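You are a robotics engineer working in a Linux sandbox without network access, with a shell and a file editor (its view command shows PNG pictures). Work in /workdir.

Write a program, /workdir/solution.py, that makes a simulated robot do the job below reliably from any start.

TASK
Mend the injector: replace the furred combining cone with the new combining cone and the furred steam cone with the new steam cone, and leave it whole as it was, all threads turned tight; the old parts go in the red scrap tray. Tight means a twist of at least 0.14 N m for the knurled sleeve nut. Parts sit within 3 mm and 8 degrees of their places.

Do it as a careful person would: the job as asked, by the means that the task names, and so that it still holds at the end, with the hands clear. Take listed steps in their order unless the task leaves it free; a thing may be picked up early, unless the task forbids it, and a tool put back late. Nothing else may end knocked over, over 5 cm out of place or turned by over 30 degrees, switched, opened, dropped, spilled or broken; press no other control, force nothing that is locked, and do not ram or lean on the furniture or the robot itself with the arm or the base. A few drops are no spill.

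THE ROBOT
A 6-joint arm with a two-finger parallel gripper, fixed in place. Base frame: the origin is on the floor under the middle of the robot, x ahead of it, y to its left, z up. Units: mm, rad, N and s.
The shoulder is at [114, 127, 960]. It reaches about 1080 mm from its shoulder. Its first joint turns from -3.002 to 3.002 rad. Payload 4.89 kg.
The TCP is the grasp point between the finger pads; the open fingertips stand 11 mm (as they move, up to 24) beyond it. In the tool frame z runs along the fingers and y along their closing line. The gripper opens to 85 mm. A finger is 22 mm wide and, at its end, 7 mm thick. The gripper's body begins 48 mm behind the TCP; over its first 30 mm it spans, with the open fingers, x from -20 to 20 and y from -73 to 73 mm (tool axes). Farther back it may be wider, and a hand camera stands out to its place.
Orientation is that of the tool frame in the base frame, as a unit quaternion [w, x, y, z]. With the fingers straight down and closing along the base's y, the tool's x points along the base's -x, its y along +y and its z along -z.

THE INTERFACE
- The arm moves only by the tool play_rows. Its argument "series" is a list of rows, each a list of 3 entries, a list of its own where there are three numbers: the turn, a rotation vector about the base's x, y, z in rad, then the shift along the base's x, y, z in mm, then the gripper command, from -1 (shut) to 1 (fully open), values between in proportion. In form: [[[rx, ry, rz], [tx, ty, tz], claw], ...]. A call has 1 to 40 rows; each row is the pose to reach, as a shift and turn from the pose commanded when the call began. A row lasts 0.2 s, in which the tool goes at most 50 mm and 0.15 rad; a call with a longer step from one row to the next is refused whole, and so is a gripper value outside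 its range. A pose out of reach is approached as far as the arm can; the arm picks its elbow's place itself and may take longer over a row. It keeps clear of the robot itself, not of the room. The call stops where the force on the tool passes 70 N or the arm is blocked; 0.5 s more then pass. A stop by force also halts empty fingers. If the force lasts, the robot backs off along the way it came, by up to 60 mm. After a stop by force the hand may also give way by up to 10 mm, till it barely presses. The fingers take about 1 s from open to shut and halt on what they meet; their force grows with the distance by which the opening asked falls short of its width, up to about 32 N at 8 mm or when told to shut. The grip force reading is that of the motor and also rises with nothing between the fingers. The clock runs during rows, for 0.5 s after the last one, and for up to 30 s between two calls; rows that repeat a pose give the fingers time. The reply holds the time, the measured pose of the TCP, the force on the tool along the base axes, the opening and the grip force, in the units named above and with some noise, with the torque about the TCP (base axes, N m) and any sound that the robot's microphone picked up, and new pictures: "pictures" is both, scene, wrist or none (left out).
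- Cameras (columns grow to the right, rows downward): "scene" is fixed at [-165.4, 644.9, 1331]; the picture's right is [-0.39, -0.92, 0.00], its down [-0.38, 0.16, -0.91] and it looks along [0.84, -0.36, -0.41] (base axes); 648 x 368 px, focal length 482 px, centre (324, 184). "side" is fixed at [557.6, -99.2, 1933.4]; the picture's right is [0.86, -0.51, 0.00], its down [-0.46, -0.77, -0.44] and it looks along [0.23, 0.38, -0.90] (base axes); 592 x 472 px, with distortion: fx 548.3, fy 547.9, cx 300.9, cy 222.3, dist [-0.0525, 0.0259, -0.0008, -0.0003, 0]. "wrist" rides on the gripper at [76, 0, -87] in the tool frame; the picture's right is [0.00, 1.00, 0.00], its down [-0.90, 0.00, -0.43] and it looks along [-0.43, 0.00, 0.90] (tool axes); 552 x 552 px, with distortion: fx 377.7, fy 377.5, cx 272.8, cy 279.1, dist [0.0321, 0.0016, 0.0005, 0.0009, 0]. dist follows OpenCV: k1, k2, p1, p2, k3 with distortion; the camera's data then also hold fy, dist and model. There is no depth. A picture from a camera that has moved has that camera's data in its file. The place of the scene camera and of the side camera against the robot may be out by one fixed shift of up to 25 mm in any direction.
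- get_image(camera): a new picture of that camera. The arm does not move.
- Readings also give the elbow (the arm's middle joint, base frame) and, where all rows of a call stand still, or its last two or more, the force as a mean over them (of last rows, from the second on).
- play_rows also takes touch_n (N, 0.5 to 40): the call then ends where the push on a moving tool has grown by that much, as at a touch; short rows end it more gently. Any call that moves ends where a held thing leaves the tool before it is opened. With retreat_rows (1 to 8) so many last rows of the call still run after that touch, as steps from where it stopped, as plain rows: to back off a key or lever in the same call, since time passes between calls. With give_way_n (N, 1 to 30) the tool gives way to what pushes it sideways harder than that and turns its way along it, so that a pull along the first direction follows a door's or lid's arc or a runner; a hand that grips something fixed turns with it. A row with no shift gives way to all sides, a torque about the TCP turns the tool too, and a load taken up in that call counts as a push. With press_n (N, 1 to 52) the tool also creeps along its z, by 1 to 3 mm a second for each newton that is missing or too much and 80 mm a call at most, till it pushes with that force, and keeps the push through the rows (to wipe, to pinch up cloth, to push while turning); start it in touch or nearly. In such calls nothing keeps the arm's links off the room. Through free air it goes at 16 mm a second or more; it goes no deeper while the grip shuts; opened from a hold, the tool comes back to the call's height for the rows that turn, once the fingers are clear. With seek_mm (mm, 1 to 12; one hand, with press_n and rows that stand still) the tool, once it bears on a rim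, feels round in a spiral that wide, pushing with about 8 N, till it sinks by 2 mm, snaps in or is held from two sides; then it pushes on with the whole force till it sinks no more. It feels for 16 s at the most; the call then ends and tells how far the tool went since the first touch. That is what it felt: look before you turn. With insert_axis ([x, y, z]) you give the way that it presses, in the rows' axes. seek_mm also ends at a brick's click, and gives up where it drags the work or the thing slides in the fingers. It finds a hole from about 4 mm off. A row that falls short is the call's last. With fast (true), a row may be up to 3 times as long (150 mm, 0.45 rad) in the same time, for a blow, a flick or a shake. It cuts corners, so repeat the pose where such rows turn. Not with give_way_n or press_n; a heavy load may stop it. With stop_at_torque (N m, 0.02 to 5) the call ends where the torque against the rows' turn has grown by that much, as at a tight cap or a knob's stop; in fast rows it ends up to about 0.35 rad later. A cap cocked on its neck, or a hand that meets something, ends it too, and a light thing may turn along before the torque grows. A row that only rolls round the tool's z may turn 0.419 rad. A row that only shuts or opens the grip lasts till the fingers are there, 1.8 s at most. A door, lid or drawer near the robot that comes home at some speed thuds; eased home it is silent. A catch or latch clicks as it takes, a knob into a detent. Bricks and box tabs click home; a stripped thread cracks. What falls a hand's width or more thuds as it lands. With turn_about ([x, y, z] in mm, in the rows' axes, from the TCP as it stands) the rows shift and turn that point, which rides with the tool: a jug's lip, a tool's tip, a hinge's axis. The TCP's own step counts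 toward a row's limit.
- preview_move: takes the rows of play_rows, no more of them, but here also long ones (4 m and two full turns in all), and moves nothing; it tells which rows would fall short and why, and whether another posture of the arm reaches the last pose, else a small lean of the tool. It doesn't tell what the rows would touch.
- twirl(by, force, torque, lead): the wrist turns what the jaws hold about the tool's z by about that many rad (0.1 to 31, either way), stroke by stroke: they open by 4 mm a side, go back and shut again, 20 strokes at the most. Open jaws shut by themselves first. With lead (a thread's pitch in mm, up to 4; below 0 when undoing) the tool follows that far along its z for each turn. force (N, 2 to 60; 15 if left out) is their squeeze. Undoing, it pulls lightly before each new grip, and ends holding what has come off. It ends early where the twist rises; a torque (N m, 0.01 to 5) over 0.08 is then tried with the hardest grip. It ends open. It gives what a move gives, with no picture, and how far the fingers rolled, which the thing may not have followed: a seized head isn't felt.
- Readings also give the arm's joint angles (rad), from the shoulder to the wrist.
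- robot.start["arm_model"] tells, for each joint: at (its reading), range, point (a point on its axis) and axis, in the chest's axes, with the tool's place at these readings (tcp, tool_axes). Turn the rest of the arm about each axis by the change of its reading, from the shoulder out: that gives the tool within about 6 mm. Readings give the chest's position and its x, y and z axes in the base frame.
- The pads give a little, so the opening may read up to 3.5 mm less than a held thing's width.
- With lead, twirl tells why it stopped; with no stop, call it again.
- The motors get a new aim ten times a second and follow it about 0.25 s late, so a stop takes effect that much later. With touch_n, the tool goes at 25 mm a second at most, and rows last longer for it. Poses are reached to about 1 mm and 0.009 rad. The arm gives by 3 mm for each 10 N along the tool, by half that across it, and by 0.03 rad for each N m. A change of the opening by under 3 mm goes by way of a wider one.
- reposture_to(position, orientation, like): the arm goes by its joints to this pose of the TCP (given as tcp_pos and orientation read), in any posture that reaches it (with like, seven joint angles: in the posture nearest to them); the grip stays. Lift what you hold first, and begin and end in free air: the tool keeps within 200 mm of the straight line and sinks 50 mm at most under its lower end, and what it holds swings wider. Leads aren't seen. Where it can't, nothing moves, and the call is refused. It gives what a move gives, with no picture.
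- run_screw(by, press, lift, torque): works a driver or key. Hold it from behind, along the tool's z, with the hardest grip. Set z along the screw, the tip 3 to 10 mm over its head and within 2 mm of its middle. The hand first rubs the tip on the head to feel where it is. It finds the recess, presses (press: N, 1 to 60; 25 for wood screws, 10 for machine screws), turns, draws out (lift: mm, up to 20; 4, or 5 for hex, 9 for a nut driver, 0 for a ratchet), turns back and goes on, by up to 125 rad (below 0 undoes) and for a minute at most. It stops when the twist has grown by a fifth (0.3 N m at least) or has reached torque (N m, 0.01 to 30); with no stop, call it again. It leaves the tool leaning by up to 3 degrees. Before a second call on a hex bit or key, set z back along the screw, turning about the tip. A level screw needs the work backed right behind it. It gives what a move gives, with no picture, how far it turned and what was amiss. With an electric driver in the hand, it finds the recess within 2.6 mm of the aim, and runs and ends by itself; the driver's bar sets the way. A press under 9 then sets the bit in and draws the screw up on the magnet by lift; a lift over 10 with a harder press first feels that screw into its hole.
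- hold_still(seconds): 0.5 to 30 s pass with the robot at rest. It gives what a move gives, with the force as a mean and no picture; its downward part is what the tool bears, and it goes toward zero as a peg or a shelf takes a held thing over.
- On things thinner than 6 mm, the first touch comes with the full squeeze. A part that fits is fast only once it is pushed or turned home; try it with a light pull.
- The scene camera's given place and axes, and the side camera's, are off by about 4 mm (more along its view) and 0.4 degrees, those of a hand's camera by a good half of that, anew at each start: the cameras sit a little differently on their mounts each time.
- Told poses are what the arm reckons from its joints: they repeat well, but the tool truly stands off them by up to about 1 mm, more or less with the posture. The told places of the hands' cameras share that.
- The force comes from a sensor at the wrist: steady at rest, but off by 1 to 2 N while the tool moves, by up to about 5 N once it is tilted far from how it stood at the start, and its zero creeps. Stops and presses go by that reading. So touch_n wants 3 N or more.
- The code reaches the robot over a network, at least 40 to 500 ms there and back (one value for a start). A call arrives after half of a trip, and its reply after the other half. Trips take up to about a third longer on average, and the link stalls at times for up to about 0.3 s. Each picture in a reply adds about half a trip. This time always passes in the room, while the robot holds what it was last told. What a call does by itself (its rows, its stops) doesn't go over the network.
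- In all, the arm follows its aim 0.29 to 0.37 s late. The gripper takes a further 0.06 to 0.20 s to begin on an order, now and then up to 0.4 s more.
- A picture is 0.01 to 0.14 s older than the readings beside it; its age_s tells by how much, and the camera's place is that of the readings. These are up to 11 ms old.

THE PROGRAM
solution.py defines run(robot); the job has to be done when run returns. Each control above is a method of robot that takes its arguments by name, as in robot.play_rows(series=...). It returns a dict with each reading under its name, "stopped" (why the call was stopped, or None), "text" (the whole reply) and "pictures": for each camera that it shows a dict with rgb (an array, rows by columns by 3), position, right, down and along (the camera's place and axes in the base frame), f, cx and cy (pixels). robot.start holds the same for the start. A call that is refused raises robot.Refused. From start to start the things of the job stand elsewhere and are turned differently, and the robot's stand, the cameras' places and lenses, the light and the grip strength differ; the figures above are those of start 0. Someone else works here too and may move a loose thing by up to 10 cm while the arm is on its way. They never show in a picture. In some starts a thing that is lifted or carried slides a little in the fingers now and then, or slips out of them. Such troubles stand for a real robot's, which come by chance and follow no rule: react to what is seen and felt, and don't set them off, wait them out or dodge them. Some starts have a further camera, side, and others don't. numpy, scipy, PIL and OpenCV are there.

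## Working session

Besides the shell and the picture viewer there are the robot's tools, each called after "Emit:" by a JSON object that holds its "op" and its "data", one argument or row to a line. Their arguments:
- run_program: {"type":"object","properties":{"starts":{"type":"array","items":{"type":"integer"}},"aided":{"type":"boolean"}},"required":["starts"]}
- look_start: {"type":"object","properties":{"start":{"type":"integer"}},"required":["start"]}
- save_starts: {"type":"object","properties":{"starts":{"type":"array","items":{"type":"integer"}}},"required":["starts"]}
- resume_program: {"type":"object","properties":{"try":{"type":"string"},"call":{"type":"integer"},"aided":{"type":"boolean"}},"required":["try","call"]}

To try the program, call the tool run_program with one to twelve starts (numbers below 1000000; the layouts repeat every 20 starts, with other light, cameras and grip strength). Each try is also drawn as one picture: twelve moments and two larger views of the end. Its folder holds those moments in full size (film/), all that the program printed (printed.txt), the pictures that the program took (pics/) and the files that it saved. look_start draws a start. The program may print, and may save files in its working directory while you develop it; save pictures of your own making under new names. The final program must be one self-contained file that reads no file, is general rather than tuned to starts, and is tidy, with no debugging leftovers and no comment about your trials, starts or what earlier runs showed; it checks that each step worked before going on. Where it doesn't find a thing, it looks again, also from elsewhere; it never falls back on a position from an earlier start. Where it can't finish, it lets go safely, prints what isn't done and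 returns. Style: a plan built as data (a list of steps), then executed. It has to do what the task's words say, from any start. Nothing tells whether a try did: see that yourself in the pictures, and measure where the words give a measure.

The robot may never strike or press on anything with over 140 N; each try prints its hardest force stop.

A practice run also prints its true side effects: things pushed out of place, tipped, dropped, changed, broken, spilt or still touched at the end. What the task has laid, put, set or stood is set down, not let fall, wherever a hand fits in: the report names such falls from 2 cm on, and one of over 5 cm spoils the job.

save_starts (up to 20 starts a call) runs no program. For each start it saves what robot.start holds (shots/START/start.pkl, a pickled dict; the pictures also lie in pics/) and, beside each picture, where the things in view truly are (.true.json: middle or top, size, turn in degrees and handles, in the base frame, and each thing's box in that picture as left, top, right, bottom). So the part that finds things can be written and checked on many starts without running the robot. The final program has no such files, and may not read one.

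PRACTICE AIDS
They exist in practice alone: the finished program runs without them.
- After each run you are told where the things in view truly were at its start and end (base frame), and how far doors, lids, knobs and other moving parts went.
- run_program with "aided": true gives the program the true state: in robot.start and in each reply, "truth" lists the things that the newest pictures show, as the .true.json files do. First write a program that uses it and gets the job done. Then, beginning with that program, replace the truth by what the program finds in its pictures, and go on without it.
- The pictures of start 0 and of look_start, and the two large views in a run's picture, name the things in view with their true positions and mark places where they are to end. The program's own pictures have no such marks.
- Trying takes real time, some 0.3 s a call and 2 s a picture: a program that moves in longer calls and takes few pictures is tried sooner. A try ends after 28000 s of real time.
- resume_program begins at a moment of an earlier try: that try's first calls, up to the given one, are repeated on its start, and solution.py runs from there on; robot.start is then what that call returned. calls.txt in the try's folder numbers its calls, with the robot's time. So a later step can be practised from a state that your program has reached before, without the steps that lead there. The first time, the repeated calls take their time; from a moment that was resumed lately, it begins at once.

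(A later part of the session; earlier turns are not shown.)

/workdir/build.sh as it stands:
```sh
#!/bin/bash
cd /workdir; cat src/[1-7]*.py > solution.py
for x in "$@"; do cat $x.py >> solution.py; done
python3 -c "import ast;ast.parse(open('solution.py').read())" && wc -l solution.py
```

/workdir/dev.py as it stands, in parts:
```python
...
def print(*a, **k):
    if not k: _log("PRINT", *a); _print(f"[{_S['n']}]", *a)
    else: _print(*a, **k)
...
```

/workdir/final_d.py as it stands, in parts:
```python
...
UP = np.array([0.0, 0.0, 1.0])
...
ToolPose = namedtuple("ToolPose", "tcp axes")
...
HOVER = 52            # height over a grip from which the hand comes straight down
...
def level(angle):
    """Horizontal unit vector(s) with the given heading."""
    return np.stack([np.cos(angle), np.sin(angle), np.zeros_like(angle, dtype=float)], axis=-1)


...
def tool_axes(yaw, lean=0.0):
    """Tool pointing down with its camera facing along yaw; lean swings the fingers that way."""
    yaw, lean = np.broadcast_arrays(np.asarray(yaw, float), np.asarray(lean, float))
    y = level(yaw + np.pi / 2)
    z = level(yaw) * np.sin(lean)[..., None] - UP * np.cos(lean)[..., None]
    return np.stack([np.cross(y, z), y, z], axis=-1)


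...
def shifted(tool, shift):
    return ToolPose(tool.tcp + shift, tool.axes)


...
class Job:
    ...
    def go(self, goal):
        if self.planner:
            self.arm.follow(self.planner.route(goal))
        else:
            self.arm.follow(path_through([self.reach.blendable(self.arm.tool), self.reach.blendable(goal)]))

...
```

Emit:
{"op": "run_program", "data": {
  "starts": [114,115,116,117,118,119,120,121,122,123,124,125]
}}

```text
start 114: the program ran to its end; ended at 667 s after 273 calls; force stops 0; side effects: none; picture: runs/041_start114/film.png
truly, at the start (base frame, mm): injector body middle [566.0, 558.0, 899.0], turned -50.0 degrees; new combining cone middle [754.0, 380.0, 867.0], turned -115.0 degrees; new steam cone middle [633.0, 509.0, 871.0], turned 64.0 degrees; knurled sleeve nut middle [566.0, 558.0, 951.0], turned -50.0 degrees; red scrap tray top [458.0, 667.0, 864.0], turned 131.0 degrees; cone board middle [674.0, 424.0, 873.0], turned -34.0 degrees; red scrap tray middle [458.0, 667.0, 874.0], turned -49.0 degrees
truly, at the end (base frame, mm): injector body middle [566.0, 558.0, 899.0], turned -50.0 degrees; new combining cone middle [565.0, 558.0, 938.0], turned 119.0 degrees; new steam cone middle [566.0, 558.0, 956.0], turned 81.0 degrees; knurled sleeve nut middle [566.0, 558.0, 951.0], turned -28.0 degrees; furred combining cone middle [469.0, 679.0, 878.0], turned -35.0 degrees; furred steam cone middle [464.0, 638.0, 875.0], turned -35.0 degrees; red scrap tray top [458.0, 667.0, 864.0], turned 131.0 degrees; cone board middle [674.0, 424.0, 873.0], turned -34.0 degrees; red scrap tray middle [458.0, 667.0, 874.0], turned -49.0 degrees
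truly, parts that move: whistle valve lever turns from 0 (shut) to 12 (open) degrees: -0 at the start, -0 to -0 on the way, -0 at the end; cross slide handwheel turns from 0 (shut) to 360 (open) degrees: 0 at the start, 0 to 0 on the way, 0 at the end; large carriage handwheel turns from 0 (shut) to 360 (open) degrees: -0 at the start, -0 to -0 on the way, -0 at the end; feed lever turns from 0 (shut) to 50 (open) degrees: 0 at the start, 0 to 0 on the way, 0 at the end; tool post lever turns from 0 (shut) to 90 (open) degrees: 0 at the start, 0 to 0 on the way, 0 at the end; top slide slides from -8 (shut) to 30 (open) mm: -0 at the start, -0 to -0 on the way, -0 at the end; small top slide handwheel turns from 0 (shut) to 360 (open) degrees: -0 at the start, -0 to -0 on the way, -0 at the end; cross slide slides from -20 (shut) to 12 (open) mm: 0 at the start, 0 to 0 on the way, 0 at the end
The injector is mended.

start 115: the program ran to its end; ended at 593 s after 243 calls; force stops 0; side effects: none; picture: runs/041_start115/film.png
truly, at the start (base frame, mm): injector body middle [719.0, 514.0, 899.0], turned -32.0 degrees; new combining cone middle [768.0, 251.0, 884.0], turned -95.0 degrees; new steam cone middle [765.0, 396.0, 871.0], turned 60.0 degrees; knurled sleeve nut middle [719.0, 514.0, 951.0], turned -32.0 degrees; red scrap tray top [518.0, 524.0, 864.0], turned 124.0 degrees; cone board middle [727.0, 297.0, 873.0], turned -37.0 degrees
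truly, at the end (base frame, mm): injector body middle [719.0, 514.0, 899.0], turned -32.0 degrees; new steam cone middle [718.0, 514.0, 956.0], turned 62.0 degrees; knurled sleeve nut middle [719.0, 514.0, 951.0], turned 47.0 degrees; furred combining cone middle [500.0, 547.0, 878.0], turned 44.0 degrees; furred steam cone middle [534.0, 501.0, 875.0], turned -38.0 degrees; red scrap tray top [518.0, 524.0, 864.0], turned 124.0 degrees; red scrap tray middle [518.0, 524.0, 874.0], turned -56.0 degrees; cone board middle [727.0, 297.0, 873.0], turned -37.0 degrees; cross slide handwheel middle [835.0, 625.0, 998.0], turned to 0.0 degrees (shut 0.0, open 360.0)
truly, parts that move: whistle valve lever turns from 0 (shut) to 12 (open) degrees: -0 at the start, -0 to -0 on the way, -0 at the end; direction switch turns from -45 (shut) to 45 (open) degrees: 45 at the start, 45 to 45 on the way, 45 at the end; speed dial turns from -120 (shut) to 120 (open) degrees: 40 at the start, 40 to 40 on the way, 40 at the end; red stop button slides from 0 (shut) to 5 (open) mm: -0 at the start, -0 to -0 on the way, -0 at the end; cross slide handwheel turns from 0 (shut) to 360 (open) degrees: 0 at the start, 0 to 0 on the way, 0 at the end; green start button slides from 0 (shut) to 5 (open) mm: -0 at the start, -0 to -0 on the way, -0 at the end; tool post lever turns from 0 (shut) to 90 (open) degrees: 0 at the start, 0 to 0 on the way, 0 at the end; large carriage handwheel turns from 0 (shut) to 360 (open) degrees: -0 at the start, -0 to -0 on the way, -0 at the end
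The injector is mended.

start 116: the program ran to its end; ended at 614 s after 244 calls; force stops 0; side effects: none; picture: runs/041_start116/film.png
truly, at the start (base frame, mm): injector body middle [542.0, 492.0, 899.0], turned -23.0 degrees; new combining cone middle [607.0, 388.0, 874.0], turned 158.0 degrees; new steam cone middle [754.0, 357.0, 881.0], turned -132.0 degrees; knurled sleeve nut middle [542.0, 492.0, 951.0], turned -23.0 degrees; red scrap tray top [414.0, 655.0, 864.0], turned 137.0 degrees; red scrap tray middle [414.0, 655.0, 874.0], turned -43.0 degrees
truly, at the end (base frame, mm): injector body middle [542.0, 492.0, 899.0], turned -23.0 degrees; new combining cone middle [542.0, 492.0, 938.0], turned 155.0 degrees; new steam cone middle [542.0, 491.0, 956.0], turned -96.0 degrees; knurled sleeve nut middle [542.0, 492.0, 951.0], turned 110.0 degrees; furred combining cone middle [405.0, 688.0, 878.0], turned 7.0 degrees; furred steam cone middle [446.0, 649.0, 875.0], turned -83.0 degrees; red scrap tray top [414.0, 655.0, 864.0], turned 137.0 degrees; cone board middle [682.0, 380.0, 873.0], turned -52.0 degrees; red scrap tray middle [414.0, 655.0, 874.0], turned -43.0 degrees
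truly, parts that move: whistle valve lever turns from 0 (shut) to 12 (open) degrees: -0 at the start, -0 to -0 on the way, -0 at the end; cross slide handwheel turns from 0 (shut) to 360 (open) degrees: 0 at the start, 0 to 0 on the way, 0 at the end; large carriage handwheel turns from 0 (shut) to 360 (open) degrees: -0 at the start, -0 to -0 on the way, -0 at the end; feed lever turns from 0 (shut) to 50 (open) degrees: 0 at the start, 0 to 0 on the way, 0 at the end; tool post lever turns from 0 (shut) to 90 (open) degrees: 0 at the start, 0 to 0 on the way, 0 at the end; top slide slides from -8 (shut) to 30 (open) mm: -0 at the start, -0 to -0 on the way, -0 at the end; direction switch turns from -45 (shut) to 45 (open) degrees: 45 at the start, 45 to 45 on the way, 45 at the end; small top slide handwheel turns from 0 (shut) to 360 (open) degrees: -0 at the start, -0 to -0 on the way, -0 at the end
The injector is mended.

start 117: the program ran to its end; ended at 719 s after 276 calls; force stops 0; side effects: none; picture: runs/041_start117/film.png
truly, at the start (base frame, mm): injector body middle [689.0, 484.0, 899.0], turned -67.0 degrees; new combining cone middle [793.0, 240.0, 874.0], turned 147.0 degrees; new steam cone middle [759.0, 442.0, 866.0], turned 38.0 degrees; knurled sleeve nut middle [689.0, 484.0, 951.0], turned -67.0 degrees; red scrap tray top [561.0, 602.0, 864.0], turned 148.0 degrees
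truly, at the end (base frame, mm): injector body middle [689.0, 484.0, 899.0], turned -67.0 degrees; new combining cone middle [689.0, 484.0, 938.0], turned 174.0 degrees; new steam cone middle [689.0, 484.0, 956.0], turned 37.0 degrees; knurled sleeve nut middle [689.0, 484.0, 951.0], turned 38.0 degrees; furred combining cone middle [537.0, 618.0, 878.0], turned -68.0 degrees; furred steam cone middle [583.0, 589.0, 875.0], turned -113.0 degrees; red scrap tray top [561.0, 602.0, 864.0], turned 148.0 degrees; red scrap tray middle [561.0, 602.0, 874.0], turned -32.0 degrees; cone board middle [817.0, 363.0, 873.0], turned -46.0 degrees
truly, parts that move: whistle valve lever turns from 0 (shut) to 12 (open) degrees: -0 at the start, -0 to -0 on the way, -0 at the end; direction switch turns from -45 (shut) to 45 (open) degrees: 45 at the start, 45 to 45 on the way, 45 at the end; speed dial turns from -120 (shut) to 120 (open) degrees: 40 at the start, 40 to 40 on the way, 40 at the end; cross slide handwheel turns from 0 (shut) to 360 (open) degrees: 0 at the start, 0 to 0 on the way, 0 at the end; tool post lever turns from 0 (shut) to 90 (open) degrees: 0 at the start, 0 to 0 on the way, 0 at the end; large carriage handwheel turns from 0 (shut) to 360 (open) degrees: -0 at the start, -0 to -0 on the way, -0 at the end; feed lever turns from 0 (shut) to 50 (open) degrees: 0 at the start, 0 to 0 on the way, 0 at the end; top slide slides from -8 (shut) to 30 (open) mm: -0 at the start, -0 to -0 on the way, -0 at the end
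fit the new steam cone: the new steam cone slipped out of the fingers
The injector is mended.

start 118: the program ran to its end; ended at 727 s after 275 calls; force stops 0; side effects: none; picture: runs/041_start118/film.png
truly, at the start (base frame, mm): injector body middle [564.0, 668.0, 899.0], turned -83.0 degrees; new combining cone middle [678.0, 426.0, 884.0], turned 135.0 degrees; new steam cone middle [694.0, 524.0, 871.0], turned 68.0 degrees; knurled sleeve nut middle [564.0, 668.0, 951.0], turned -83.0 degrees; red scrap tray top [373.0, 781.0, 864.0], turned 101.0 degrees
truly, at the end (base frame, mm): injector body middle [564.0, 668.0, 899.0], turned -83.0 degrees; new combining cone middle [564.0, 668.0, 938.0], turned 151.0 degrees; new steam cone middle [564.0, 668.0, 956.0], turned 59.0 degrees; knurled sleeve nut middle [564.0, 668.0, 951.0], turned 48.0 degrees; furred combining cone middle [369.0, 809.0, 878.0], turned -52.0 degrees; furred steam cone middle [379.0, 754.0, 875.0], turned -53.0 degrees; red scrap tray top [373.0, 781.0, 864.0], turned 101.0 degrees; cone board middle [635.0, 474.0, 873.0], turned -50.0 degrees; red scrap tray middle [373.0, 781.0, 874.0], turned -79.0 degrees
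truly, parts that move: whistle valve lever turns from 0 (shut) to 12 (open) degrees: -0 at the start, -0 to -0 on the way, -0 at the end; cross slide handwheel turns from 0 (shut) to 360 (open) degrees: 0 at the start, 0 to 0 on the way, 0 at the end; tool post lever turns from 0 (shut) to 90 (open) degrees: 0 at the start, 0 to 0 on the way, 0 at the end; large carriage handwheel turns from 0 (shut) to 360 (open) degrees: -0 at the start, -0 to -0 on the way, -0 at the end; feed lever turns from 0 (shut) to 50 (open) degrees: 0 at the start, 0 to 0 on the way, 0 at the end; top slide slides from -8 (shut) to 30 (open) mm: -0 at the start, -0 to -0 on the way, -0 at the end; small top slide handwheel turns from 0 (shut) to 360 (open) degrees: -0 at the start, -0 to -0 on the way, -0 at the end; cross slide slides from -20 (shut) to 12 (open) mm: 0 at the start, 0 to 0 on the way, 0 at the end
fit the new steam cone: the fingers did not close on the new steam cone
The injector is mended.

start 119: the program ran to its end; ended at 745 s after 289 calls; force stops 0; side effects: none; picture: runs/041_start119/film.png
truly, at the start (base frame, mm): injector body middle [595.0, 600.0, 899.0], turned -34.0 degrees; new combining cone middle [586.0, 432.0, 874.0], turned -162.0 degrees; new steam cone middle [654.0, 437.0, 881.0], turned 131.0 degrees; knurled sleeve nut middle [595.0, 600.0, 951.0], turned -34.0 degrees; red scrap tray top [433.0, 713.0, 864.0], turned 117.0 degrees
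truly, at the end (base frame, mm): injector body middle [595.0, 600.0, 899.0], turned -34.0 degrees; new combining cone middle [595.0, 600.0, 938.0], turned 147.0 degrees; new steam cone middle [595.0, 600.0, 956.0], turned 112.0 degrees; knurled sleeve nut middle [595.0, 600.0, 951.0], turned 142.0 degrees; furred combining cone middle [425.0, 740.0, 878.0], turned 27.0 degrees; furred steam cone middle [445.0, 688.0, 875.0], turned 27.0 degrees; red scrap tray top [433.0, 713.0, 864.0], turned 117.0 degrees; cone board middle [688.0, 435.0, 873.0], turned -48.0 degrees; red scrap tray middle [433.0, 713.0, 874.0], turned -63.0 degrees
truly, parts that move: whistle valve lever turns from 0 (shut) to 12 (open) degrees: -0 at the start, -0 to -0 on the way, -0 at the end; cross slide handwheel turns from 0 (shut) to 360 (open) degrees: 0 at the start, 0 to 0 on the way, 0 at the end; tool post lever turns from 0 (shut) to 90 (open) degrees: 0 at the start, 0 to 0 on the way, 0 at the end; large carriage handwheel turns from 0 (shut) to 360 (open) degrees: -0 at the start, -0 to -0 on the way, -0 at the end; feed lever turns from 0 (shut) to 50 (open) degrees: 0 at the start, 0 to 0 on the way, 0 at the end; top slide slides from -8 (shut) to 30 (open) mm: -0 at the start, -0 to -0 on the way, -0 at the end; small top slide handwheel turns from 0 (shut) to 360 (open) degrees: -0 at the start, -0 to -0 on the way, -0 at the end; cross slide slides from -20 (shut) to 12 (open) mm: 0 at the start, 0 to 0 on the way, 0 at the end
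fit the new combining cone: the fingers did not close on the new combining cone
The injector is mended.

start 120: the program ran to its end; ended at 554 s after 244 calls; force stops 0; side effects: none; picture: runs/041_start120/film.png
truly, at the start (base frame, mm): injector body middle [649.0, 509.0, 899.0], turned -5.0 degrees; new combining cone middle [688.0, 314.0, 874.0], turned 82.0 degrees; new steam cone middle [748.0, 408.0, 881.0], turned -176.0 degrees; knurled sleeve nut middle [649.0, 509.0, 951.0], turned -5.0 degrees; red scrap tray top [528.0, 674.0, 864.0], turned 166.0 degrees
truly, at the end (base frame, mm): injector body middle [649.0, 509.0, 899.0], turned -5.0 degrees; new combining cone middle [649.0, 509.0, 938.0], turned 97.0 degrees; new steam cone middle [649.0, 509.0, 956.0], turned 158.0 degrees; knurled sleeve nut middle [649.0, 509.0, 951.0], turned -97.0 degrees; furred combining cone middle [502.0, 682.0, 878.0], turned -7.0 degrees; furred steam cone middle [556.0, 668.0, 875.0], turned -50.0 degrees; red scrap tray top [528.0, 674.0, 864.0], turned 166.0 degrees; cone board middle [778.0, 350.0, 873.0], turned -50.0 degrees; red scrap tray middle [528.0, 674.0, 874.0], turned -14.0 degrees
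truly, parts that move: whistle valve lever turns from 0 (shut) to 12 (open) degrees: -0 at the start, -0 to -0 on the way, -0 at the end; cross slide handwheel turns from 0 (shut) to 360 (open) degrees: 0 at the start, 0 to 0 on the way, 0 at the end; large carriage handwheel turns from 0 (shut) to 360 (open) degrees: -0 at the start, -0 to -0 on the way, -0 at the end; feed lever turns from 0 (shut) to 50 (open) degrees: 0 at the start, 0 to 0 on the way, 0 at the end; tool post lever turns from 0 (shut) to 90 (open) degrees: 0 at the start, 0 to 0 on the way, 0 at the end; top slide slides from -8 (shut) to 30 (open) mm: -0 at the start, -0 to -0 on the way, -0 at the end; small top slide handwheel turns from 0 (shut) to 360 (open) degrees: -0 at the start, -0 to -0 on the way, -0 at the end; tailstock clamp lever turns from 0 (shut) to 60 (open) degrees: 0 at the start, 0 to 0 on the way, 0 at the end
The injector is mended.

start 121: the program ran to its end; ended at 550 s after 243 calls; force stops 0; side effects: none; picture: runs/041_start121/film.png
truly, at the start (base frame, mm): injector body middle [675.0, 556.0, 899.0], turned -41.0 degrees; new combining cone middle [581.0, 506.0, 874.0], turned -52.0 degrees; new steam cone middle [712.0, 614.0, 871.0], turned 24.0 degrees; knurled sleeve nut middle [675.0, 556.0, 951.0], turned -41.0 degrees; red scrap tray top [558.0, 716.0, 864.0], turned 126.0 degrees
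truly, at the end (base frame, mm): injector body middle [675.0, 557.0, 899.0], turned -41.0 degrees; new combining cone middle [675.0, 557.0, 938.0], turned -52.0 degrees; new steam cone middle [676.0, 557.0, 956.0], turned 24.0 degrees; knurled sleeve nut middle [675.0, 557.0, 951.0], turned 69.0 degrees; furred combining cone middle [531.0, 731.0, 878.0], turned -25.0 degrees; furred steam cone middle [576.0, 694.0, 875.0], turned 5.0 degrees; red scrap tray top [558.0, 716.0, 864.0], turned 126.0 degrees; red scrap tray middle [558.0, 716.0, 874.0], turned -54.0 degrees; cone board middle [825.0, 438.0, 873.0], turned -74.0 degrees
truly, parts that move: whistle valve lever turns from 0 (shut) to 12 (open) degrees: -0 at the start, -0 to -0 on the way, -0 at the end; cross slide handwheel turns from 0 (shut) to 360 (open) degrees: 0 at the start, 0 to 0 on the way, 0 at the end; large carriage handwheel turns from 0 (shut) to 360 (open) degrees: -0 at the start, -0 to -0 on the way, -0 at the end; feed lever turns from 0 (shut) to 50 (open) degrees: 0 at the start, 0 to 0 on the way, 0 at the end; tool post lever turns from 0 (shut) to 90 (open) degrees: 0 at the start, 0 to 0 on the way, 0 at the end; top slide slides from -8 (shut) to 30 (open) mm: -0 at the start, -0 to -0 on the way, -0 at the end; small top slide handwheel turns from 0 (shut) to 360 (open) degrees: -0 at the start, -0 to -0 on the way, -0 at the end; cross slide slides from -20 (shut) to 12 (open) mm: 0 at the start, 0 to 0 on the way, 0 at the end
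The injector is mended.

start 122: the program ran to its end; ended at 522 s after 242 calls; force stops 0; side effects: none; picture: runs/041_start122/film.png
truly, at the start (base frame, mm): injector body middle [658.0, 585.0, 899.0], turned -82.0 degrees; new combining cone middle [747.0, 308.0, 874.0], turned -2.0 degrees; new steam cone middle [774.0, 389.0, 871.0], turned 95.0 degrees; knurled sleeve nut middle [658.0, 585.0, 951.0], turned -82.0 degrees; red scrap tray top [489.0, 690.0, 864.0], turned 130.0 degrees
truly, at the end (base frame, mm): injector body middle [658.0, 585.0, 899.0], turned -82.0 degrees; new steam cone middle [658.0, 586.0, 956.0], turned 112.0 degrees; knurled sleeve nut middle [658.0, 585.0, 951.0], turned 19.0 degrees; furred combining cone middle [472.0, 713.0, 878.0], turned -8.0 degrees; furred steam cone middle [508.0, 669.0, 875.0], turned -82.0 degrees; red scrap tray top [489.0, 690.0, 864.0], turned 130.0 degrees; cone board middle [697.0, 389.0, 873.0], turned -43.0 degrees; red scrap tray middle [489.0, 690.0, 874.0], turned -50.0 degrees
truly, parts that move: whistle valve lever turns from 0 (shut) to 12 (open) degrees: -0 at the start, -0 to -0 on the way, -0 at the end; direction switch turns from -45 (shut) to 45 (open) degrees: 45 at the start, 45 to 45 on the way, 45 at the end; cross slide handwheel turns from 0 (shut) to 360 (open) degrees: 0 at the start, 0 to 0 on the way, 0 at the end; tool post lever turns from 0 (shut) to 90 (open) degrees: 0 at the start, 0 to 0 on the way, 0 at the end; large carriage handwheel turns from 0 (shut) to 360 (open) degrees: -0 at the start, -0 to -0 on the way, -0 at the end; feed lever turns from 0 (shut) to 50 (open) degrees: 0 at the start, 0 to 0 on the way, 0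 at the end; top slide slides from -8 (shut) to 30 (open) mm: -0 at the start, -0 to -0 on the way, -0 at the end; small top slide handwheel turns from 0 (shut) to 360 (open) degrees: -0 at the start, -0 to -0 on the way, -0 at the end
The injector is mended.

start 123: the program ran to its end; ended at 554 s after 242 calls; force stops 0; side effects: none; picture: runs/041_start123/film.png
truly, at the start (base frame, mm): injector body middle [599.0, 666.0, 899.0], turned -36.0 degrees; new combining cone middle [612.0, 418.0, 884.0], turned -161.0 degrees; new steam cone middle [477.0, 455.0, 871.0], turned -18.0 degrees; knurled sleeve nut middle [599.0, 666.0, 951.0], turned -36.0 degrees; red scrap tray top [479.0, 599.0, 864.0], turned 142.0 degrees
truly, at the end (base frame, mm): injector body middle [599.0, 667.0, 899.0], turned -36.0 degrees; new combining cone middle [599.0, 667.0, 938.0], turned -147.0 degrees; new steam cone middle [600.0, 667.0, 956.0], turned -84.0 degrees; knurled sleeve nut middle [599.0, 667.0, 951.0], turned 139.0 degrees; furred combining cone middle [458.0, 621.0, 878.0], turned -48.0 degrees; furred steam cone middle [502.0, 582.0, 875.0], turned -95.0 degrees; red scrap tray top [479.0, 599.0, 864.0], turned 142.0 degrees; red scrap tray middle [479.0, 599.0, 874.0], turned -38.0 degrees; cone board middle [691.0, 399.0, 873.0], turned -40.0 degrees; cross slide handwheel middle [764.0, 696.0, 998.0], turned to 0.0 degrees (shut 0.0, open 360.0); union nut middle [431.0, 827.0, 888.0], turned -33.0 degrees; whistle valve lever middle [417.0, 836.0, 893.0], turned to -0.0 degrees (shut 0.0, open 12.0); whistle valve middle [431.0, 827.0, 875.0], turned -33.0 degrees
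truly, parts that move: whistle valve lever turns from 0 (shut) to 12 (open) degrees: -0 at the start, -0 to -0 on the way, -0 at the end; speed dial turns from -120 (shut) to 120 (open) degrees: 40 at the start, 40 to 40 on the way, 40 at the end; direction switch turns from -45 (shut) to 45 (open) degrees: 45 at the start, 45 to 45 on the way, 45 at the end; cross slide handwheel turns from 0 (shut) to 360 (open) degrees: 0 at the start, 0 to 0 on the way, 0 at the end; tool post lever turns from 0 (shut) to 90 (open) degrees: 0 at the start, 0 to 0 on the way, 0 at the end; large carriage handwheel turns from 0 (shut) to 360 (open) degrees: -0 at the start, -0 to -0 on the way, -0 at the end; top slide slides from -8 (shut) to 30 (open) mm: -0 at the start, -0 to -0 on the way, -0 at the end; feed lever turns from 0 (shut) to 50 (open) degrees: 0 at the start, 0 to 0 on the way, 0 at the end
The injector is mended.

start 124: the program ran to its end; ended at 698 s after 292 calls; force stops 0; side effects: none; picture: runs/041_start124/film.png
truly, at the start (base frame, mm): injector body middle [652.0, 513.0, 899.0], turned -36.0 degrees; new combining cone middle [773.0, 369.0, 884.0], turned 12.0 degrees; new steam cone middle [841.0, 329.0, 866.0], turned -145.0 degrees; knurled sleeve nut middle [652.0, 513.0, 951.0], turned -36.0 degrees; red scrap tray top [536.0, 645.0, 864.0], turned 126.0 degrees
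truly, at the end (base frame, mm): injector body middle [652.0, 513.0, 899.0], turned -36.0 degrees; new combining cone middle [651.0, 513.0, 938.0], turned -33.0 degrees; knurled sleeve nut middle [652.0, 513.0, 951.0], turned 141.0 degrees; furred combining cone middle [514.0, 668.0, 878.0], turned 27.0 degrees; furred steam cone middle [553.0, 622.0, 875.0], turned 24.0 degrees; red scrap tray top [536.0, 645.0, 864.0], turned 126.0 degrees; cone board middle [737.0, 367.0, 873.0], turned -42.0 degrees; red scrap tray middle [536.0, 645.0, 874.0], turned -54.0 degrees
truly, parts that move: whistle valve lever turns from 0 (shut) to 12 (open) degrees: -0 at the start, -0 to -0 on the way, -0 at the end; cross slide handwheel turns from 0 (shut) to 360 (open) degrees: 0 at the start, 0 to 0 on the way, 0 at the end; large carriage handwheel turns from 0 (shut) to 360 (open) degrees: -0 at the start, -0 to -0 on the way, -0 at the end; feed lever turns from 0 (shut) to 50 (open) degrees: 0 at the start, 0 to 0 on the way, 0 at the end; tool post lever turns from 0 (shut) to 90 (open) degrees: 0 at the start, 0 to 0 on the way, 0 at the end; top slide slides from -8 (shut) to 30 (open) mm: -0 at the start, -0 to -0 on the way, -0 at the end; small top slide handwheel turns from 0 (shut) to 360 (open) degrees: -0 at the start, -0 to -0 on the way, -0 at the end; cross slide slides from -20 (shut) to 12 (open) mm: 0 at the start, 0 to 0 on the way, 0 at the end
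fit the new combining cone: the fingers did not close on the new combining cone
The injector is mended.

start 125: the program ran to its end; ended at 613 s after 245 calls; force stops 0; side effects: none; picture: runs/041_start125/film.png
truly, at the start (base frame, mm): injector body middle [588.0, 581.0, 899.0], turned -4.0 degrees; new combining cone middle [480.0, 558.0, 874.0], turned 43.0 degrees; new steam cone middle [711.0, 371.0, 881.0], turned -129.0 degrees; knurled sleeve nut middle [588.0, 581.0, 951.0], turned -4.0 degrees; red scrap tray top [437.0, 739.0, 864.0], turned 116.0 degrees
truly, at the end (base frame, mm): injector body middle [588.0, 581.0, 899.0], turned -4.0 degrees; new combining cone middle [588.0, 582.0, 938.0], turned -77.0 degrees; new steam cone middle [588.0, 582.0, 956.0], turned -98.0 degrees; knurled sleeve nut middle [588.0, 581.0, 951.0], turned 149.0 degrees; furred combining cone middle [430.0, 764.0, 878.0], turned 41.0 degrees; furred steam cone middle [451.0, 714.0, 875.0], turned 56.0 degrees; red scrap tray top [437.0, 739.0, 864.0], turned 116.0 degrees; cone board middle [663.0, 424.0, 873.0], turned -46.0 degrees; red scrap tray middle [437.0, 739.0, 874.0], turned -64.0 degrees
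truly, parts that move: whistle valve lever turns from 0 (shut) to 12 (open) degrees: -0 at the start, -0 to -0 on the way, -0 at the end; cross slide handwheel turns from 0 (shut) to 360 (open) degrees: 0 at the start, 0 to 0 on the way, 0 at the end; large carriage handwheel turns from 0 (shut) to 360 (open) degrees: -0 at the start, -0 to -0 on the way, -0 at the end; feed lever turns from 0 (shut) to 50 (open) degrees: 0 at the start, 0 to 0 on the way, 0 at the end; tool post lever turns from 0 (shut) to 90 (open) degrees: 0 at the start, 0 to 0 on the way, 0 at the end; top slide slides from -8 (shut) to 30 (open) mm: -0 at the start, -0 to -0 on the way, -0 at the end; small top slide handwheel turns from 0 (shut) to 360 (open) degrees: -0 at the start, -0 to -0 on the way, -0 at the end; cross slide slides from -20 (shut) to 12 (open) mm: 0 at the start, 0 to 0 on the way, 0 at the end
The injector is mended.
```

```bash
cd /workdir; tail -n +1608 runs/035_start86/solution.py | cut -c1-260; cat runs/035_start86/printed.txt | cut -c1-200
```

```text
MODEL={'at': [-0.40579, -0.05812, 0.0, 1.51931, 1.46154, 1.57027, -0.40684], 'range': [[-2.96706, 2.96706], [-1.65806, 1.95477], [0.0, 0.0], [0.03491, 2.86234], [-1.15192, 4.76475], [-2.96706, 2.96706], [-3.05433, 3.05433]], 'point': [[60.0, 0.0, 0.0], [114.5,
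def run(robot):
    S=[0,0,0]
    r=robot.play_rows(series=[[S,S,-1]],pictures="wrist")
    class P:
        start={**r,"arm_model":MODEL}
        Refused=robot.Refused; play_rows=staticmethod(robot.play_rows); hold_still=staticmethod(robot.hold_still)
    job=Job(P); job.arm.claw=-1.0
    tcp=job.arm.tool.tcp; guess=tcp+220*level(heading(tcp))
    nuts=np.array([[595,599,972.],[658,585,972.],[610,541,972.]])
    face=nuts[np.linalg.norm((nuts-guess)[:,:2],axis=1).argmin()]
    job.injector=face-UP*SLEEVE.seat; yaw=heading(face)
    job.arm.set_opening(36)
    grasp=ToolPose(face+UP*(fingertip(27.2)-30),tool_axes(yaw))
    job.go(shifted(grasp,UP*HOVER)); job.arm.slide_to(grasp,4); job.arm.set_opening(0)
    h=job.arm.tool.tcp[2]; held=0; r0=job.reach.posture(job.arm.tool).roll
    for tq in (0.12,0.145,0.17,0.195,0.22):
        if not job.turn_nut(h-3,0.45,40,stop_at_torque=tq): break
        held=tq
        job.grip_anew(h,job.reach.posture(job.arm.tool).roll-r0)
    print("PROBE held",held)
    job.arm.set_opening(36); job.rise()
PROBE held 0.22
```

```bash
cd /workdir && { cat final_d.py; tail -n +1608 runs/035_start86/solution.py | python3 -c "
import sys
s=sys.stdin.read()
s=s.replace('[[595,599,972.],[658,585,972.],[610,541,972.]]','[[719,514,972.],[658,585,972.],[652,513,972.]]')
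s=s.replace('''    job.go(shifted(grasp,UP*HOVER));''','''    job.go(shifted(grasp,UP*HOVER))
    for k in range(3):
        r=robot.play_rows(series=[[S,S,job.arm.claw]],pictures='both')
        print([(t['name'],t.get('centre'),t.get('tilt')) for t in r.get('truth',[]) if 'cone' in t['name'] or 'sleeve' in t['name']])
        job.go(ToolPose(face+UP*HOVER-40*level(yaw+k-1),tool_axes(yaw+k-1)))
    job.go(shifted(grasp,UP*HOVER));''')
print(s)"; } > solution.py && python3 -c "import ast;ast.parse(open('solution.py').read())" && tail -22 solution.py | cut -c1-150
```

```text
        Refused=robot.Refused; play_rows=staticmethod(robot.play_rows); hold_still=staticmethod(robot.hold_still)
    job=Job(P); job.arm.claw=-1.0
    tcp=job.arm.tool.tcp; guess=tcp+220*level(heading(tcp))
    nuts=np.array([[719,514,972.],[658,585,972.],[652,513,972.]])
    face=nuts[np.linalg.norm((nuts-guess)[:,:2],axis=1).argmin()]
    job.injector=face-UP*SLEEVE.seat; yaw=heading(face)
    job.arm.set_opening(36)
    grasp=ToolPose(face+UP*(fingertip(27.2)-30),tool_axes(yaw))
    job.go(shifted(grasp,UP*HOVER))
    for k in range(3):
        r=robot.play_rows(series=[[S,S,job.arm.claw]],pictures='both')
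        print([(t['name'],t.get('centre'),t.get('tilt')) for t in r.get('truth',[]) if 'cone' in t['name'] or 'sleeve' in t['name']])
        job.go(ToolPose(face+UP*HOVER-40*level(yaw+k-1),tool_axes(yaw+k-1)))
    job.go(shifted(grasp,UP*HOVER)); job.arm.slide_to(grasp,4); job.arm.set_opening(0)
    h=job.arm.tool.tcp[2]; held=0; r0=job.reach.posture(job.arm.tool).roll
    for tq in (0.12,0.145,0.17,0.195,0.22):
        if not job.turn_nut(h-3,0.45,40,stop_at_torque=tq): break
        held=tq
        job.grip_anew(h,job.reach.posture(job.arm.tool).roll-r0)
    print("PROBE held",held)
    job.arm.set_opening(36); job.rise()
```

Emit:
{"op": "resume_program", "data": {
  "try": "041_start115",
  "call": 243,
  "aided": true
}}

```text
start 115: the program ran to its end; ended at 648 s after 34 calls; force stops 0; side effects: none; picture: runs/042_start115/film.png
truly, at the start (base frame, mm): injector body middle [719.0, 514.0, 899.0], turned -32.0 degrees; new combining cone middle [768.0, 251.0, 884.0], turned -95.0 degrees; new steam cone middle [765.0, 396.0, 871.0], turned 60.0 degrees; knurled sleeve nut middle [719.0, 514.0, 951.0], turned -32.0 degrees; red scrap tray top [518.0, 524.0, 864.0], turned 124.0 degrees; cone board middle [727.0, 297.0, 873.0], turned -37.0 degrees
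truly, at the end (base frame, mm): injector body middle [719.0, 514.0, 899.0], turned -32.0 degrees; new steam cone middle [718.0, 514.0, 956.0], turned 62.0 degrees; knurled sleeve nut middle [719.0, 514.0, 951.0], turned 50.0 degrees; red scrap tray top [518.0, 524.0, 864.0], turned 124.0 degrees; cross slide handwheel middle [835.0, 625.0, 998.0], turned to 0.0 degrees (shut 0.0, open 360.0); large carriage handwheel middle [847.0, 661.0, 918.0], turned to -0.0 degrees (shut 0.0, open 360.0); feed lever middle [912.0, 600.0, 930.0], turned to 0.0 degrees (shut 0.0, open 50.0); red scrap tray middle [518.0, 524.0, 874.0], turned -56.0 degrees; tool post lever middle [882.0, 706.0, 1101.0], turned to 0.0 degrees (shut 0.0, open 90.0); cone board middle [727.0, 297.0, 873.0], turned -37.0 degrees; top slide middle [912.0, 710.0, 1038.0], slid to -0.0 (shut -8.0, open 30.0); cross slide middle [927.0, 714.0, 1004.0], slid to 0.0 (shut -20.0, open 12.0); swarf-covered tool holder middle [878.0, 764.0, 1072.0], turned -45.0 degrees; small top slide handwheel middle [990.0, 631.0, 1033.0], turned to -0.0 degrees (shut 0.0, open 360.0); lathe carriage middle [954.0, 727.0, 967.0], slid to -0.0 (shut -24.0, open 130.0); direction switch middle [676.0, 840.0, 985.0], turned to 45.0 degrees (shut -45.0, open 45.0)
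truly, parts that move: direction switch turns from -45 (shut) to 45 (open) degrees: 45 at the start, 45 to 45 on the way, 45 at the end; speed dial turns from -120 (shut) to 120 (open) degrees: 40 at the start, 40 to 40 on the way, 40 at the end; red stop button slides from 0 (shut) to 5 (open) mm: -0 at the start, -0 to -0 on the way, -0 at the end; cross slide handwheel turns from 0 (shut) to 360 (open) degrees: 0 at the start, 0 to 0 on the way, 0 at the end; green start button slides from 0 (shut) to 5 (open) mm: -0 at the start, -0 to -0 on the way, -0 at the end; tool post lever turns from 0 (shut) to 90 (open) degrees: 0 at the start, 0 to 0 on the way, 0 at the end; large carriage handwheel turns from 0 (shut) to 360 (open) degrees: -0 at the start, -0 to -0 on the way, -0 at the end; top slide slides from -8 (shut) to 30 (open) mm: -0 at the start, -0 to -0 on the way, -0 at the end
[('new steam cone', [718.0, 514.0, 956.0], 0), ('knurled sleeve nut', [719.0, 514.0, 951.0], 0), ('cone board', [727.0, 297.0, 873.0], 0)]
[('new steam cone', [718.0, 514.0, 956.0], 0), ('knurled sleeve nut', [719.0, 514.0, 951.0], 0), ('cone board', [727.0, 297.0, 873.0], 0)]
[('new steam cone', [718.0, 514.0, 956.0], 0), ('knurled sleeve nut', [719.0, 514.0, 951.0], 0), ('furred steam cone', [534.0, 501.0, 875.0], 0), ('cone board', [727.0, 297.0, 873.0], 0)]
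PROBE held 0.22
```

Emit:
{"op": "resume_program", "data": {
  "try": "041_start122",
  "call": 242,
  "aided": true
}}

```text
start 122: the program ran to its end; ended at 571 s after 34 calls; force stops 0; side effects: none; picture: runs/043_start122/film.png
truly, at the start (base frame, mm): injector body middle [658.0, 585.0, 899.0], turned -82.0 degrees; new combining cone middle [747.0, 308.0, 874.0], turned -2.0 degrees; new steam cone middle [774.0, 389.0, 871.0], turned 95.0 degrees; knurled sleeve nut middle [658.0, 585.0, 951.0], turned -82.0 degrees; red scrap tray top [489.0, 690.0, 864.0], turned 130.0 degrees
truly, at the end (base frame, mm): injector body middle [658.0, 585.0, 899.0], turned -82.0 degrees; new steam cone middle [658.0, 586.0, 956.0], turned 112.0 degrees; knurled sleeve nut middle [658.0, 585.0, 951.0], turned 21.0 degrees; furred combining cone middle [472.0, 713.0, 878.0], turned -8.0 degrees; furred steam cone middle [508.0, 669.0, 875.0], turned -82.0 degrees; red scrap tray top [489.0, 690.0, 864.0], turned 130.0 degrees; cross slide handwheel middle [799.0, 731.0, 998.0], turned to 0.0 degrees (shut 0.0, open 360.0); red scrap tray middle [489.0, 690.0, 874.0], turned -50.0 degrees; cone board middle [697.0, 389.0, 873.0], turned -43.0 degrees; large carriage handwheel middle [812.0, 766.0, 918.0], turned to -0.0 degrees (shut 0.0, open 360.0); feed lever middle [877.0, 706.0, 930.0], turned to 0.0 degrees (shut 0.0, open 50.0); tool post lever middle [847.0, 812.0, 1101.0], turned to 0.0 degrees (shut 0.0, open 90.0); top slide middle [877.0, 816.0, 1038.0], slid to -0.0 (shut -8.0, open 30.0); cross slide middle [892.0, 820.0, 1004.0], slid to 0.0 (shut -20.0, open 12.0); small top slide handwheel middle [955.0, 737.0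, 1033.0], turned to -0.0 degrees (shut 0.0, open 360.0); swarf-covered tool holder middle [843.0, 870.0, 1072.0], turned -45.0 degrees
truly, parts that move: whistle valve lever turns from 0 (shut) to 12 (open) degrees: -0 at the start, -0 to -0 on the way, -0 at the end; direction switch turns from -45 (shut) to 45 (open) degrees: 45 at the start, 45 to 45 on the way, 45 at the end; cross slide handwheel turns from 0 (shut) to 360 (open) degrees: 0 at the start, 0 to 0 on the way, 0 at the end; tool post lever turns from 0 (shut) to 90 (open) degrees: 0 at the start, 0 to 0 on the way, 0 at the end; large carriage handwheel turns from 0 (shut) to 360 (open) degrees: -0 at the start, -0 to -0 on the way, -0 at the end; feed lever turns from 0 (shut) to 50 (open) degrees: 0 at the start, 0 to 0 on the way, 0 at the end; top slide slides from -8 (shut) to 30 (open) mm: -0 at the start, -0 to -0 on the way, -0 at the end; small top slide handwheel turns from 0 (shut) to 360 (open) degrees: -0 at the start, -0 to -0 on the way, -0 at the end
[('new steam cone', [658.0, 586.0, 956.0], 0), ('knurled sleeve nut', [658.0, 585.0, 951.0], 0), ('furred combining cone', [472.0, 713.0, 878.0], 0), ('furred steam cone', [508.0, 669.0, 875.0], 0), ('cone board', [697.0, 389.0, 873.0], 0)]
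[('new steam cone', [658.0, 586.0, 956.0], 0), ('knurled sleeve nut', [658.0, 585.0, 951.0], 0), ('furred combining cone', [472.0, 713.0, 878.0], 0), ('furred steam cone', [508.0, 669.0, 875.0], 0), ('cone board', [697.0, 389.0, 873.0], 0)]
[('new steam cone', [658.0, 586.0, 956.0], 0), ('knurled sleeve nut', [658.0, 585.0, 951.0], 0), ('furred combining cone', [472.0, 713.0, 878.0], 0), ('furred steam cone', [508.0, 669.0, 875.0], 0), ('cone board', [697.0, 389.0, 873.0], 0)]
PROBE held 0.22
```

Emit:
{"op": "resume_program", "data": {
  "try": "041_start124",
  "call": 292,
  "aided": true
}}

```text
start 124: the program ran to its end; ended at 750 s after 27 calls; force stops 0; side effects: none; picture: runs/044_start124/film.png
truly, at the start (base frame, mm): injector body middle [652.0, 513.0, 899.0], turned -36.0 degrees; new combining cone middle [773.0, 369.0, 884.0], turned 12.0 degrees; new steam cone middle [841.0, 329.0, 866.0], turned -145.0 degrees; knurled sleeve nut middle [652.0, 513.0, 951.0], turned -36.0 degrees; red scrap tray top [536.0, 645.0, 864.0], turned 126.0 degrees
truly, at the end (base frame, mm): injector body middle [652.0, 513.0, 899.0], turned -36.0 degrees; new combining cone middle [651.0, 513.0, 938.0], turned -33.0 degrees; new steam cone middle [651.0, 513.0, 956.0], turned -22.0 degrees; knurled sleeve nut middle [652.0, 513.0, 951.0], turned 169.0 degrees; furred combining cone middle [514.0, 668.0, 878.0], turned 27.0 degrees; furred steam cone middle [553.0, 622.0, 875.0], turned 24.0 degrees; red scrap tray top [536.0, 645.0, 864.0], turned 126.0 degrees; cone board middle [737.0, 367.0, 873.0], turned -42.0 degrees; red scrap tray middle [536.0, 645.0, 874.0], turned -54.0 degrees; cross slide handwheel middle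 [835.0, 696.0, 998.0], turned to 0.0 degrees (shut 0.0, open 360.0); large carriage handwheel middle [847.0, 731.0, 918.0], turned to -0.0 degrees (shut 0.0, open 360.0); feed lever middle [912.0, 671.0, 930.0], turned to 0.0 degrees (shut 0.0, open 50.0); tool post lever middle [882.0, 777.0, 1101.0], turned to 0.0 degrees (shut 0.0, open 90.0); union nut middle [502.0, 828.0, 888.0], turned -33.0 degrees; top slide middle [912.0, 781.0, 1038.0], slid to -0.0 (shut -8.0, open 30.0); whistle valve middle [502.0, 827.0, 875.0], turned -33.0 degrees
truly, parts that move: whistle valve lever turns from 0 (shut) to 12 (open) degrees: -0 at the start, -0 to -0 on the way, -0 at the end; cross slide handwheel turns from 0 (shut) to 360 (open) degrees: 0 at the start, 0 to 0 on the way, 0 at the end; large carriage handwheel turns from 0 (shut) to 360 (open) degrees: -0 at the start, -0 to -0 on the way, -0 at the end; feed lever turns from 0 (shut) to 50 (open) degrees: 0 at the start, 0 to 0 on the way, 0 at the end; tool post lever turns from 0 (shut) to 90 (open) degrees: 0 at the start, 0 to 0 on the way, 0 at the end; top slide slides from -8 (shut) to 30 (open) mm: -0 at the start, -0 to -0 on the way, -0 at the end; cross slide slides from -20 (shut) to 12 (open) mm: 0 at the start, 0 to 0 on the way, 0 at the end; small top slide handwheel turns from 0 (shut) to 360 (open) degrees: -0 at the start, -0 to -0 on the way, -0 at the end
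[('new combining cone', [651.0, 513.0, 938.0], 0), ('new steam cone', [651.0, 513.0, 956.0], 0), ('knurled sleeve nut', [652.0, 513.0, 951.0], 0), ('furred combining cone', [514.0, 668.0, 878.0], 0), ('furred steam cone', [553.0, 622.0, 875.0], 0), ('cone board', [737.0, 367.0, 873.0], 0)]
[('new combining cone', [651.0, 513.0, 938.0], 0), ('new steam cone', [651.0, 513.0, 956.0], 0), ('knurled sleeve nut', [652.0, 513.0, 951.0], 0), ('furred combining cone', [514.0, 668.0, 878.0], 0), ('furred steam cone', [553.0, 622.0, 875.0], 0), ('cone board', [737.0, 367.0, 873.0], 0)]
[('new combining cone', [651.0, 513.0, 938.0], 0), ('new steam cone', [651.0, 513.0, 956.0], 0), ('knurled sleeve nut', [652.0, 513.0, 951.0], 0), ('furred combining cone', [514.0, 668.0, 878.0], 0), ('furred steam cone', [553.0, 622.0, 875.0], 0), ('cone board', [737.0, 367.0, 873.0], 0)]
PROBE held 0.17
```

```bash
cd /workdir && ./build.sh && md5sum solution.py final_d.py runs/041_start125/solution.py runs/039_start102/solution.py
```

```text
1611 solution.py
7e695d5c660e87296e74e93782be25e1  solution.py
7e695d5c660e87296e74e93782be25e1  final_d.py
7e695d5c660e87296e74e93782be25e1  runs/041_start125/solution.py
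7e695d5c660e87296e74e93782be25e1  runs/039_start102/solution.py
```

```bash
cd /workdir && for f in $(grep -l "PROBE held" runs/*/printed.txt); do d=$(dirname $f); echo "$(basename $d) $(grep -o 'PROBE held.*' $f) $(grep -o '^TIGHT_TORQUE = [0-9.]*' $d/solution.py) $(grep -o '^LAST_NIP = [0-9.]*' $d/solution.py)"; done; for r in 041_start115 041_start122; do ls runs/$r/pics | grep wrist.png | cut -c1-3 | tail -14 | tr '\n' ' '; echo; done
```

```text
017_start16 PROBE held 0.22 TIGHT_TORQUE = 0.19 
018_start20 PROBE held 0.17 TIGHT_TORQUE = 0.19 
018_start21 PROBE held 0.17 TIGHT_TORQUE = 0.19 
018_start22 PROBE held 0.17 TIGHT_TORQUE = 0.19 
018_start23 PROBE held 0.195 TIGHT_TORQUE = 0.19 
018_start24 PROBE held 0.145 TIGHT_TORQUE = 0.19 
018_start27 PROBE held 0.145 TIGHT_TORQUE = 0.19 
018_start28 PROBE held 0.17 TIGHT_TORQUE = 0.19 
018_start29 PROBE held 0.145 TIGHT_TORQUE = 0.19 
020_start34 PROBE held 0.22 TIGHT_TORQUE = 0.19 LAST_NIP = 0.1
020_start35 PROBE held 0.22 TIGHT_TORQUE = 0.19 LAST_NIP = 0.1
020_start37 PROBE held 0.22 TIGHT_TORQUE = 0.19 LAST_NIP = 0.1
020_start38 PROBE held 0.195 TIGHT_TORQUE = 0.19 LAST_NIP = 0.1
020_start39 PROBE held 0.22 TIGHT_TORQUE = 0.19 LAST_NIP = 0.1
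021_start29 PROBE held 0.22 TIGHT_TORQUE = 0.19 LAST_NIP = 0.1
022_start24 PROBE held 0.22 TIGHT_TORQUE = 0.19 LAST_NIP = 0.1
022_start29 PROBE held 0.195 TIGHT_TORQUE = 0.19 LAST_NIP = 0.1
022_start32 PROBE held 0.22 TIGHT_TORQUE = 0.19 LAST_NIP = 0.1
022_start35 PROBE held 0.22 TIGHT_TORQUE = 0.19 LAST_NIP = 0.1
022_start37 PROBE held 0.22 TIGHT_TORQUE = 0.19 LAST_NIP = 0.1
022_start38 PROBE held 0.22 TIGHT_TORQUE = 0.19 LAST_NIP = 0.1
022_start40 PROBE held 0.22 TIGHT_TORQUE = 0.19 LAST_NIP = 0.1
023_start21 PROBE held 0.22 TIGHT_TORQUE = 0.19 LAST_NIP = 0.1
023_start22 PROBE held 0.195 TIGHT_TORQUE = 0.19 LAST_NIP = 0.1
023_start23 PROBE held 0.22 TIGHT_TORQUE = 0.19 LAST_NIP = 0.1
023_start25 PROBE held 0.22 TIGHT_TORQUE = 0.19 LAST_NIP = 0.1
023_start27 PROBE held 0.22 TIGHT_TORQUE = 0.19 LAST_NIP = 0.1
023_start30 PROBE held 0.22 TIGHT_TORQUE = 0.19 LAST_NIP = 0.1
024_start26 PROBE held 0.22 TIGHT_TORQUE = 0.19 LAST_NIP = 0.1
024_start28 PROBE held 0.22 TIGHT_TORQUE = 0.19 LAST_NIP = 0.1
024_start33 PROBE held 0.22 TIGHT_TORQUE = 0.19 LAST_NIP = 0.1
024_start34 PROBE held 0.22 TIGHT_TORQUE = 0.19 LAST_NIP = 0.1
024_start36 PROBE held 0.22 TIGHT_TORQUE = 0.19 LAST_NIP = 0.1
034_start79 PROBE held 0.22 TIGHT_TORQUE = 0.19 LAST_NIP = 0.1
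035_start86 PROBE held 0.22 TIGHT_TORQUE = 0.19 LAST_NIP = 0.1
042_start115 PROBE held 0.22 TIGHT_TORQUE = 0.19 LAST_NIP = 0.1
043_start122 PROBE held 0.22 TIGHT_TORQUE = 0.19 LAST_NIP = 0.1
044_start124 PROBE held 0.17 TIGHT_TORQUE = 0.19 LAST_NIP = 0.1
161 163 166 169 193 195 198 200 203 226 228 231 233 236 
160 162 164 168 192 194 196 198 202 225 227 229 231 235 
```

```bash
cd /workdir && python3 - <<'EOF'
import cv2,numpy as np
ims=[]
for run,ns in (('041_start115',(159,193,226)),('041_start122',(158,192,225))):
    import glob
    have=sorted(int(f.split('/')[-1][:3]) for f in glob.glob(f'runs/{run}/pics/*_wrist.png'))
    row=[]
    for n in ns:
        n=min(have,key=lambda h:abs(h-n))
        im=cv2.imread(f'runs/{run}/pics/{n:03d}_wrist.png')[170:370,172:372]; im=cv2.resize(im,(400,400),interpolation=cv2.INTER_CUBIC)
        cv2.putText(im,f'{run[4:]} #{n}',(5,20),0,0.6,(0,255,255),2); row.append(im)
    ims.append(np.hstack(row))
cv2.imwrite('viz/m.png',np.vstack(ims))
EOF
md5sum solution.py; grep -n "open(\|pickle\|truth\|start[0-9]" solution.py; python3 -c "import solution; print(len(solution.PLAN),'steps')"
```

```text
7e695d5c660e87296e74e93782be25e1  solution.py
11 steps
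```

View /workdir/viz/m.png

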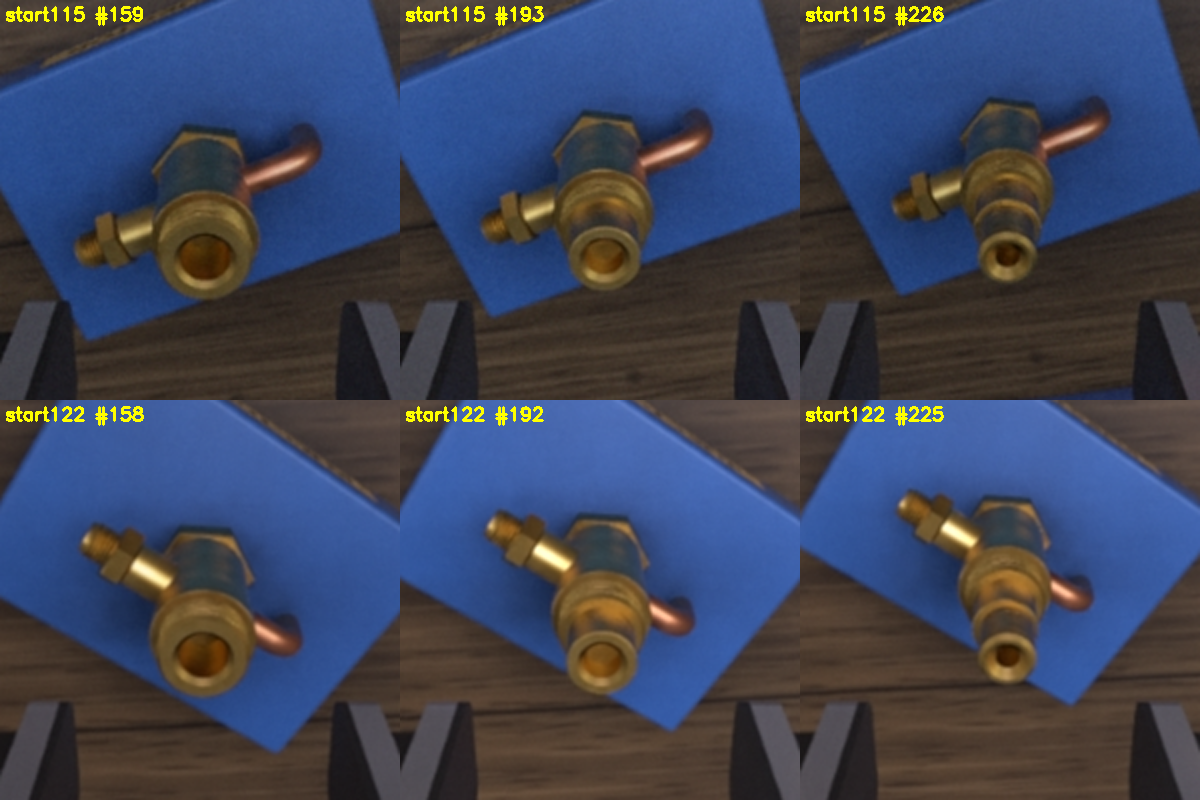

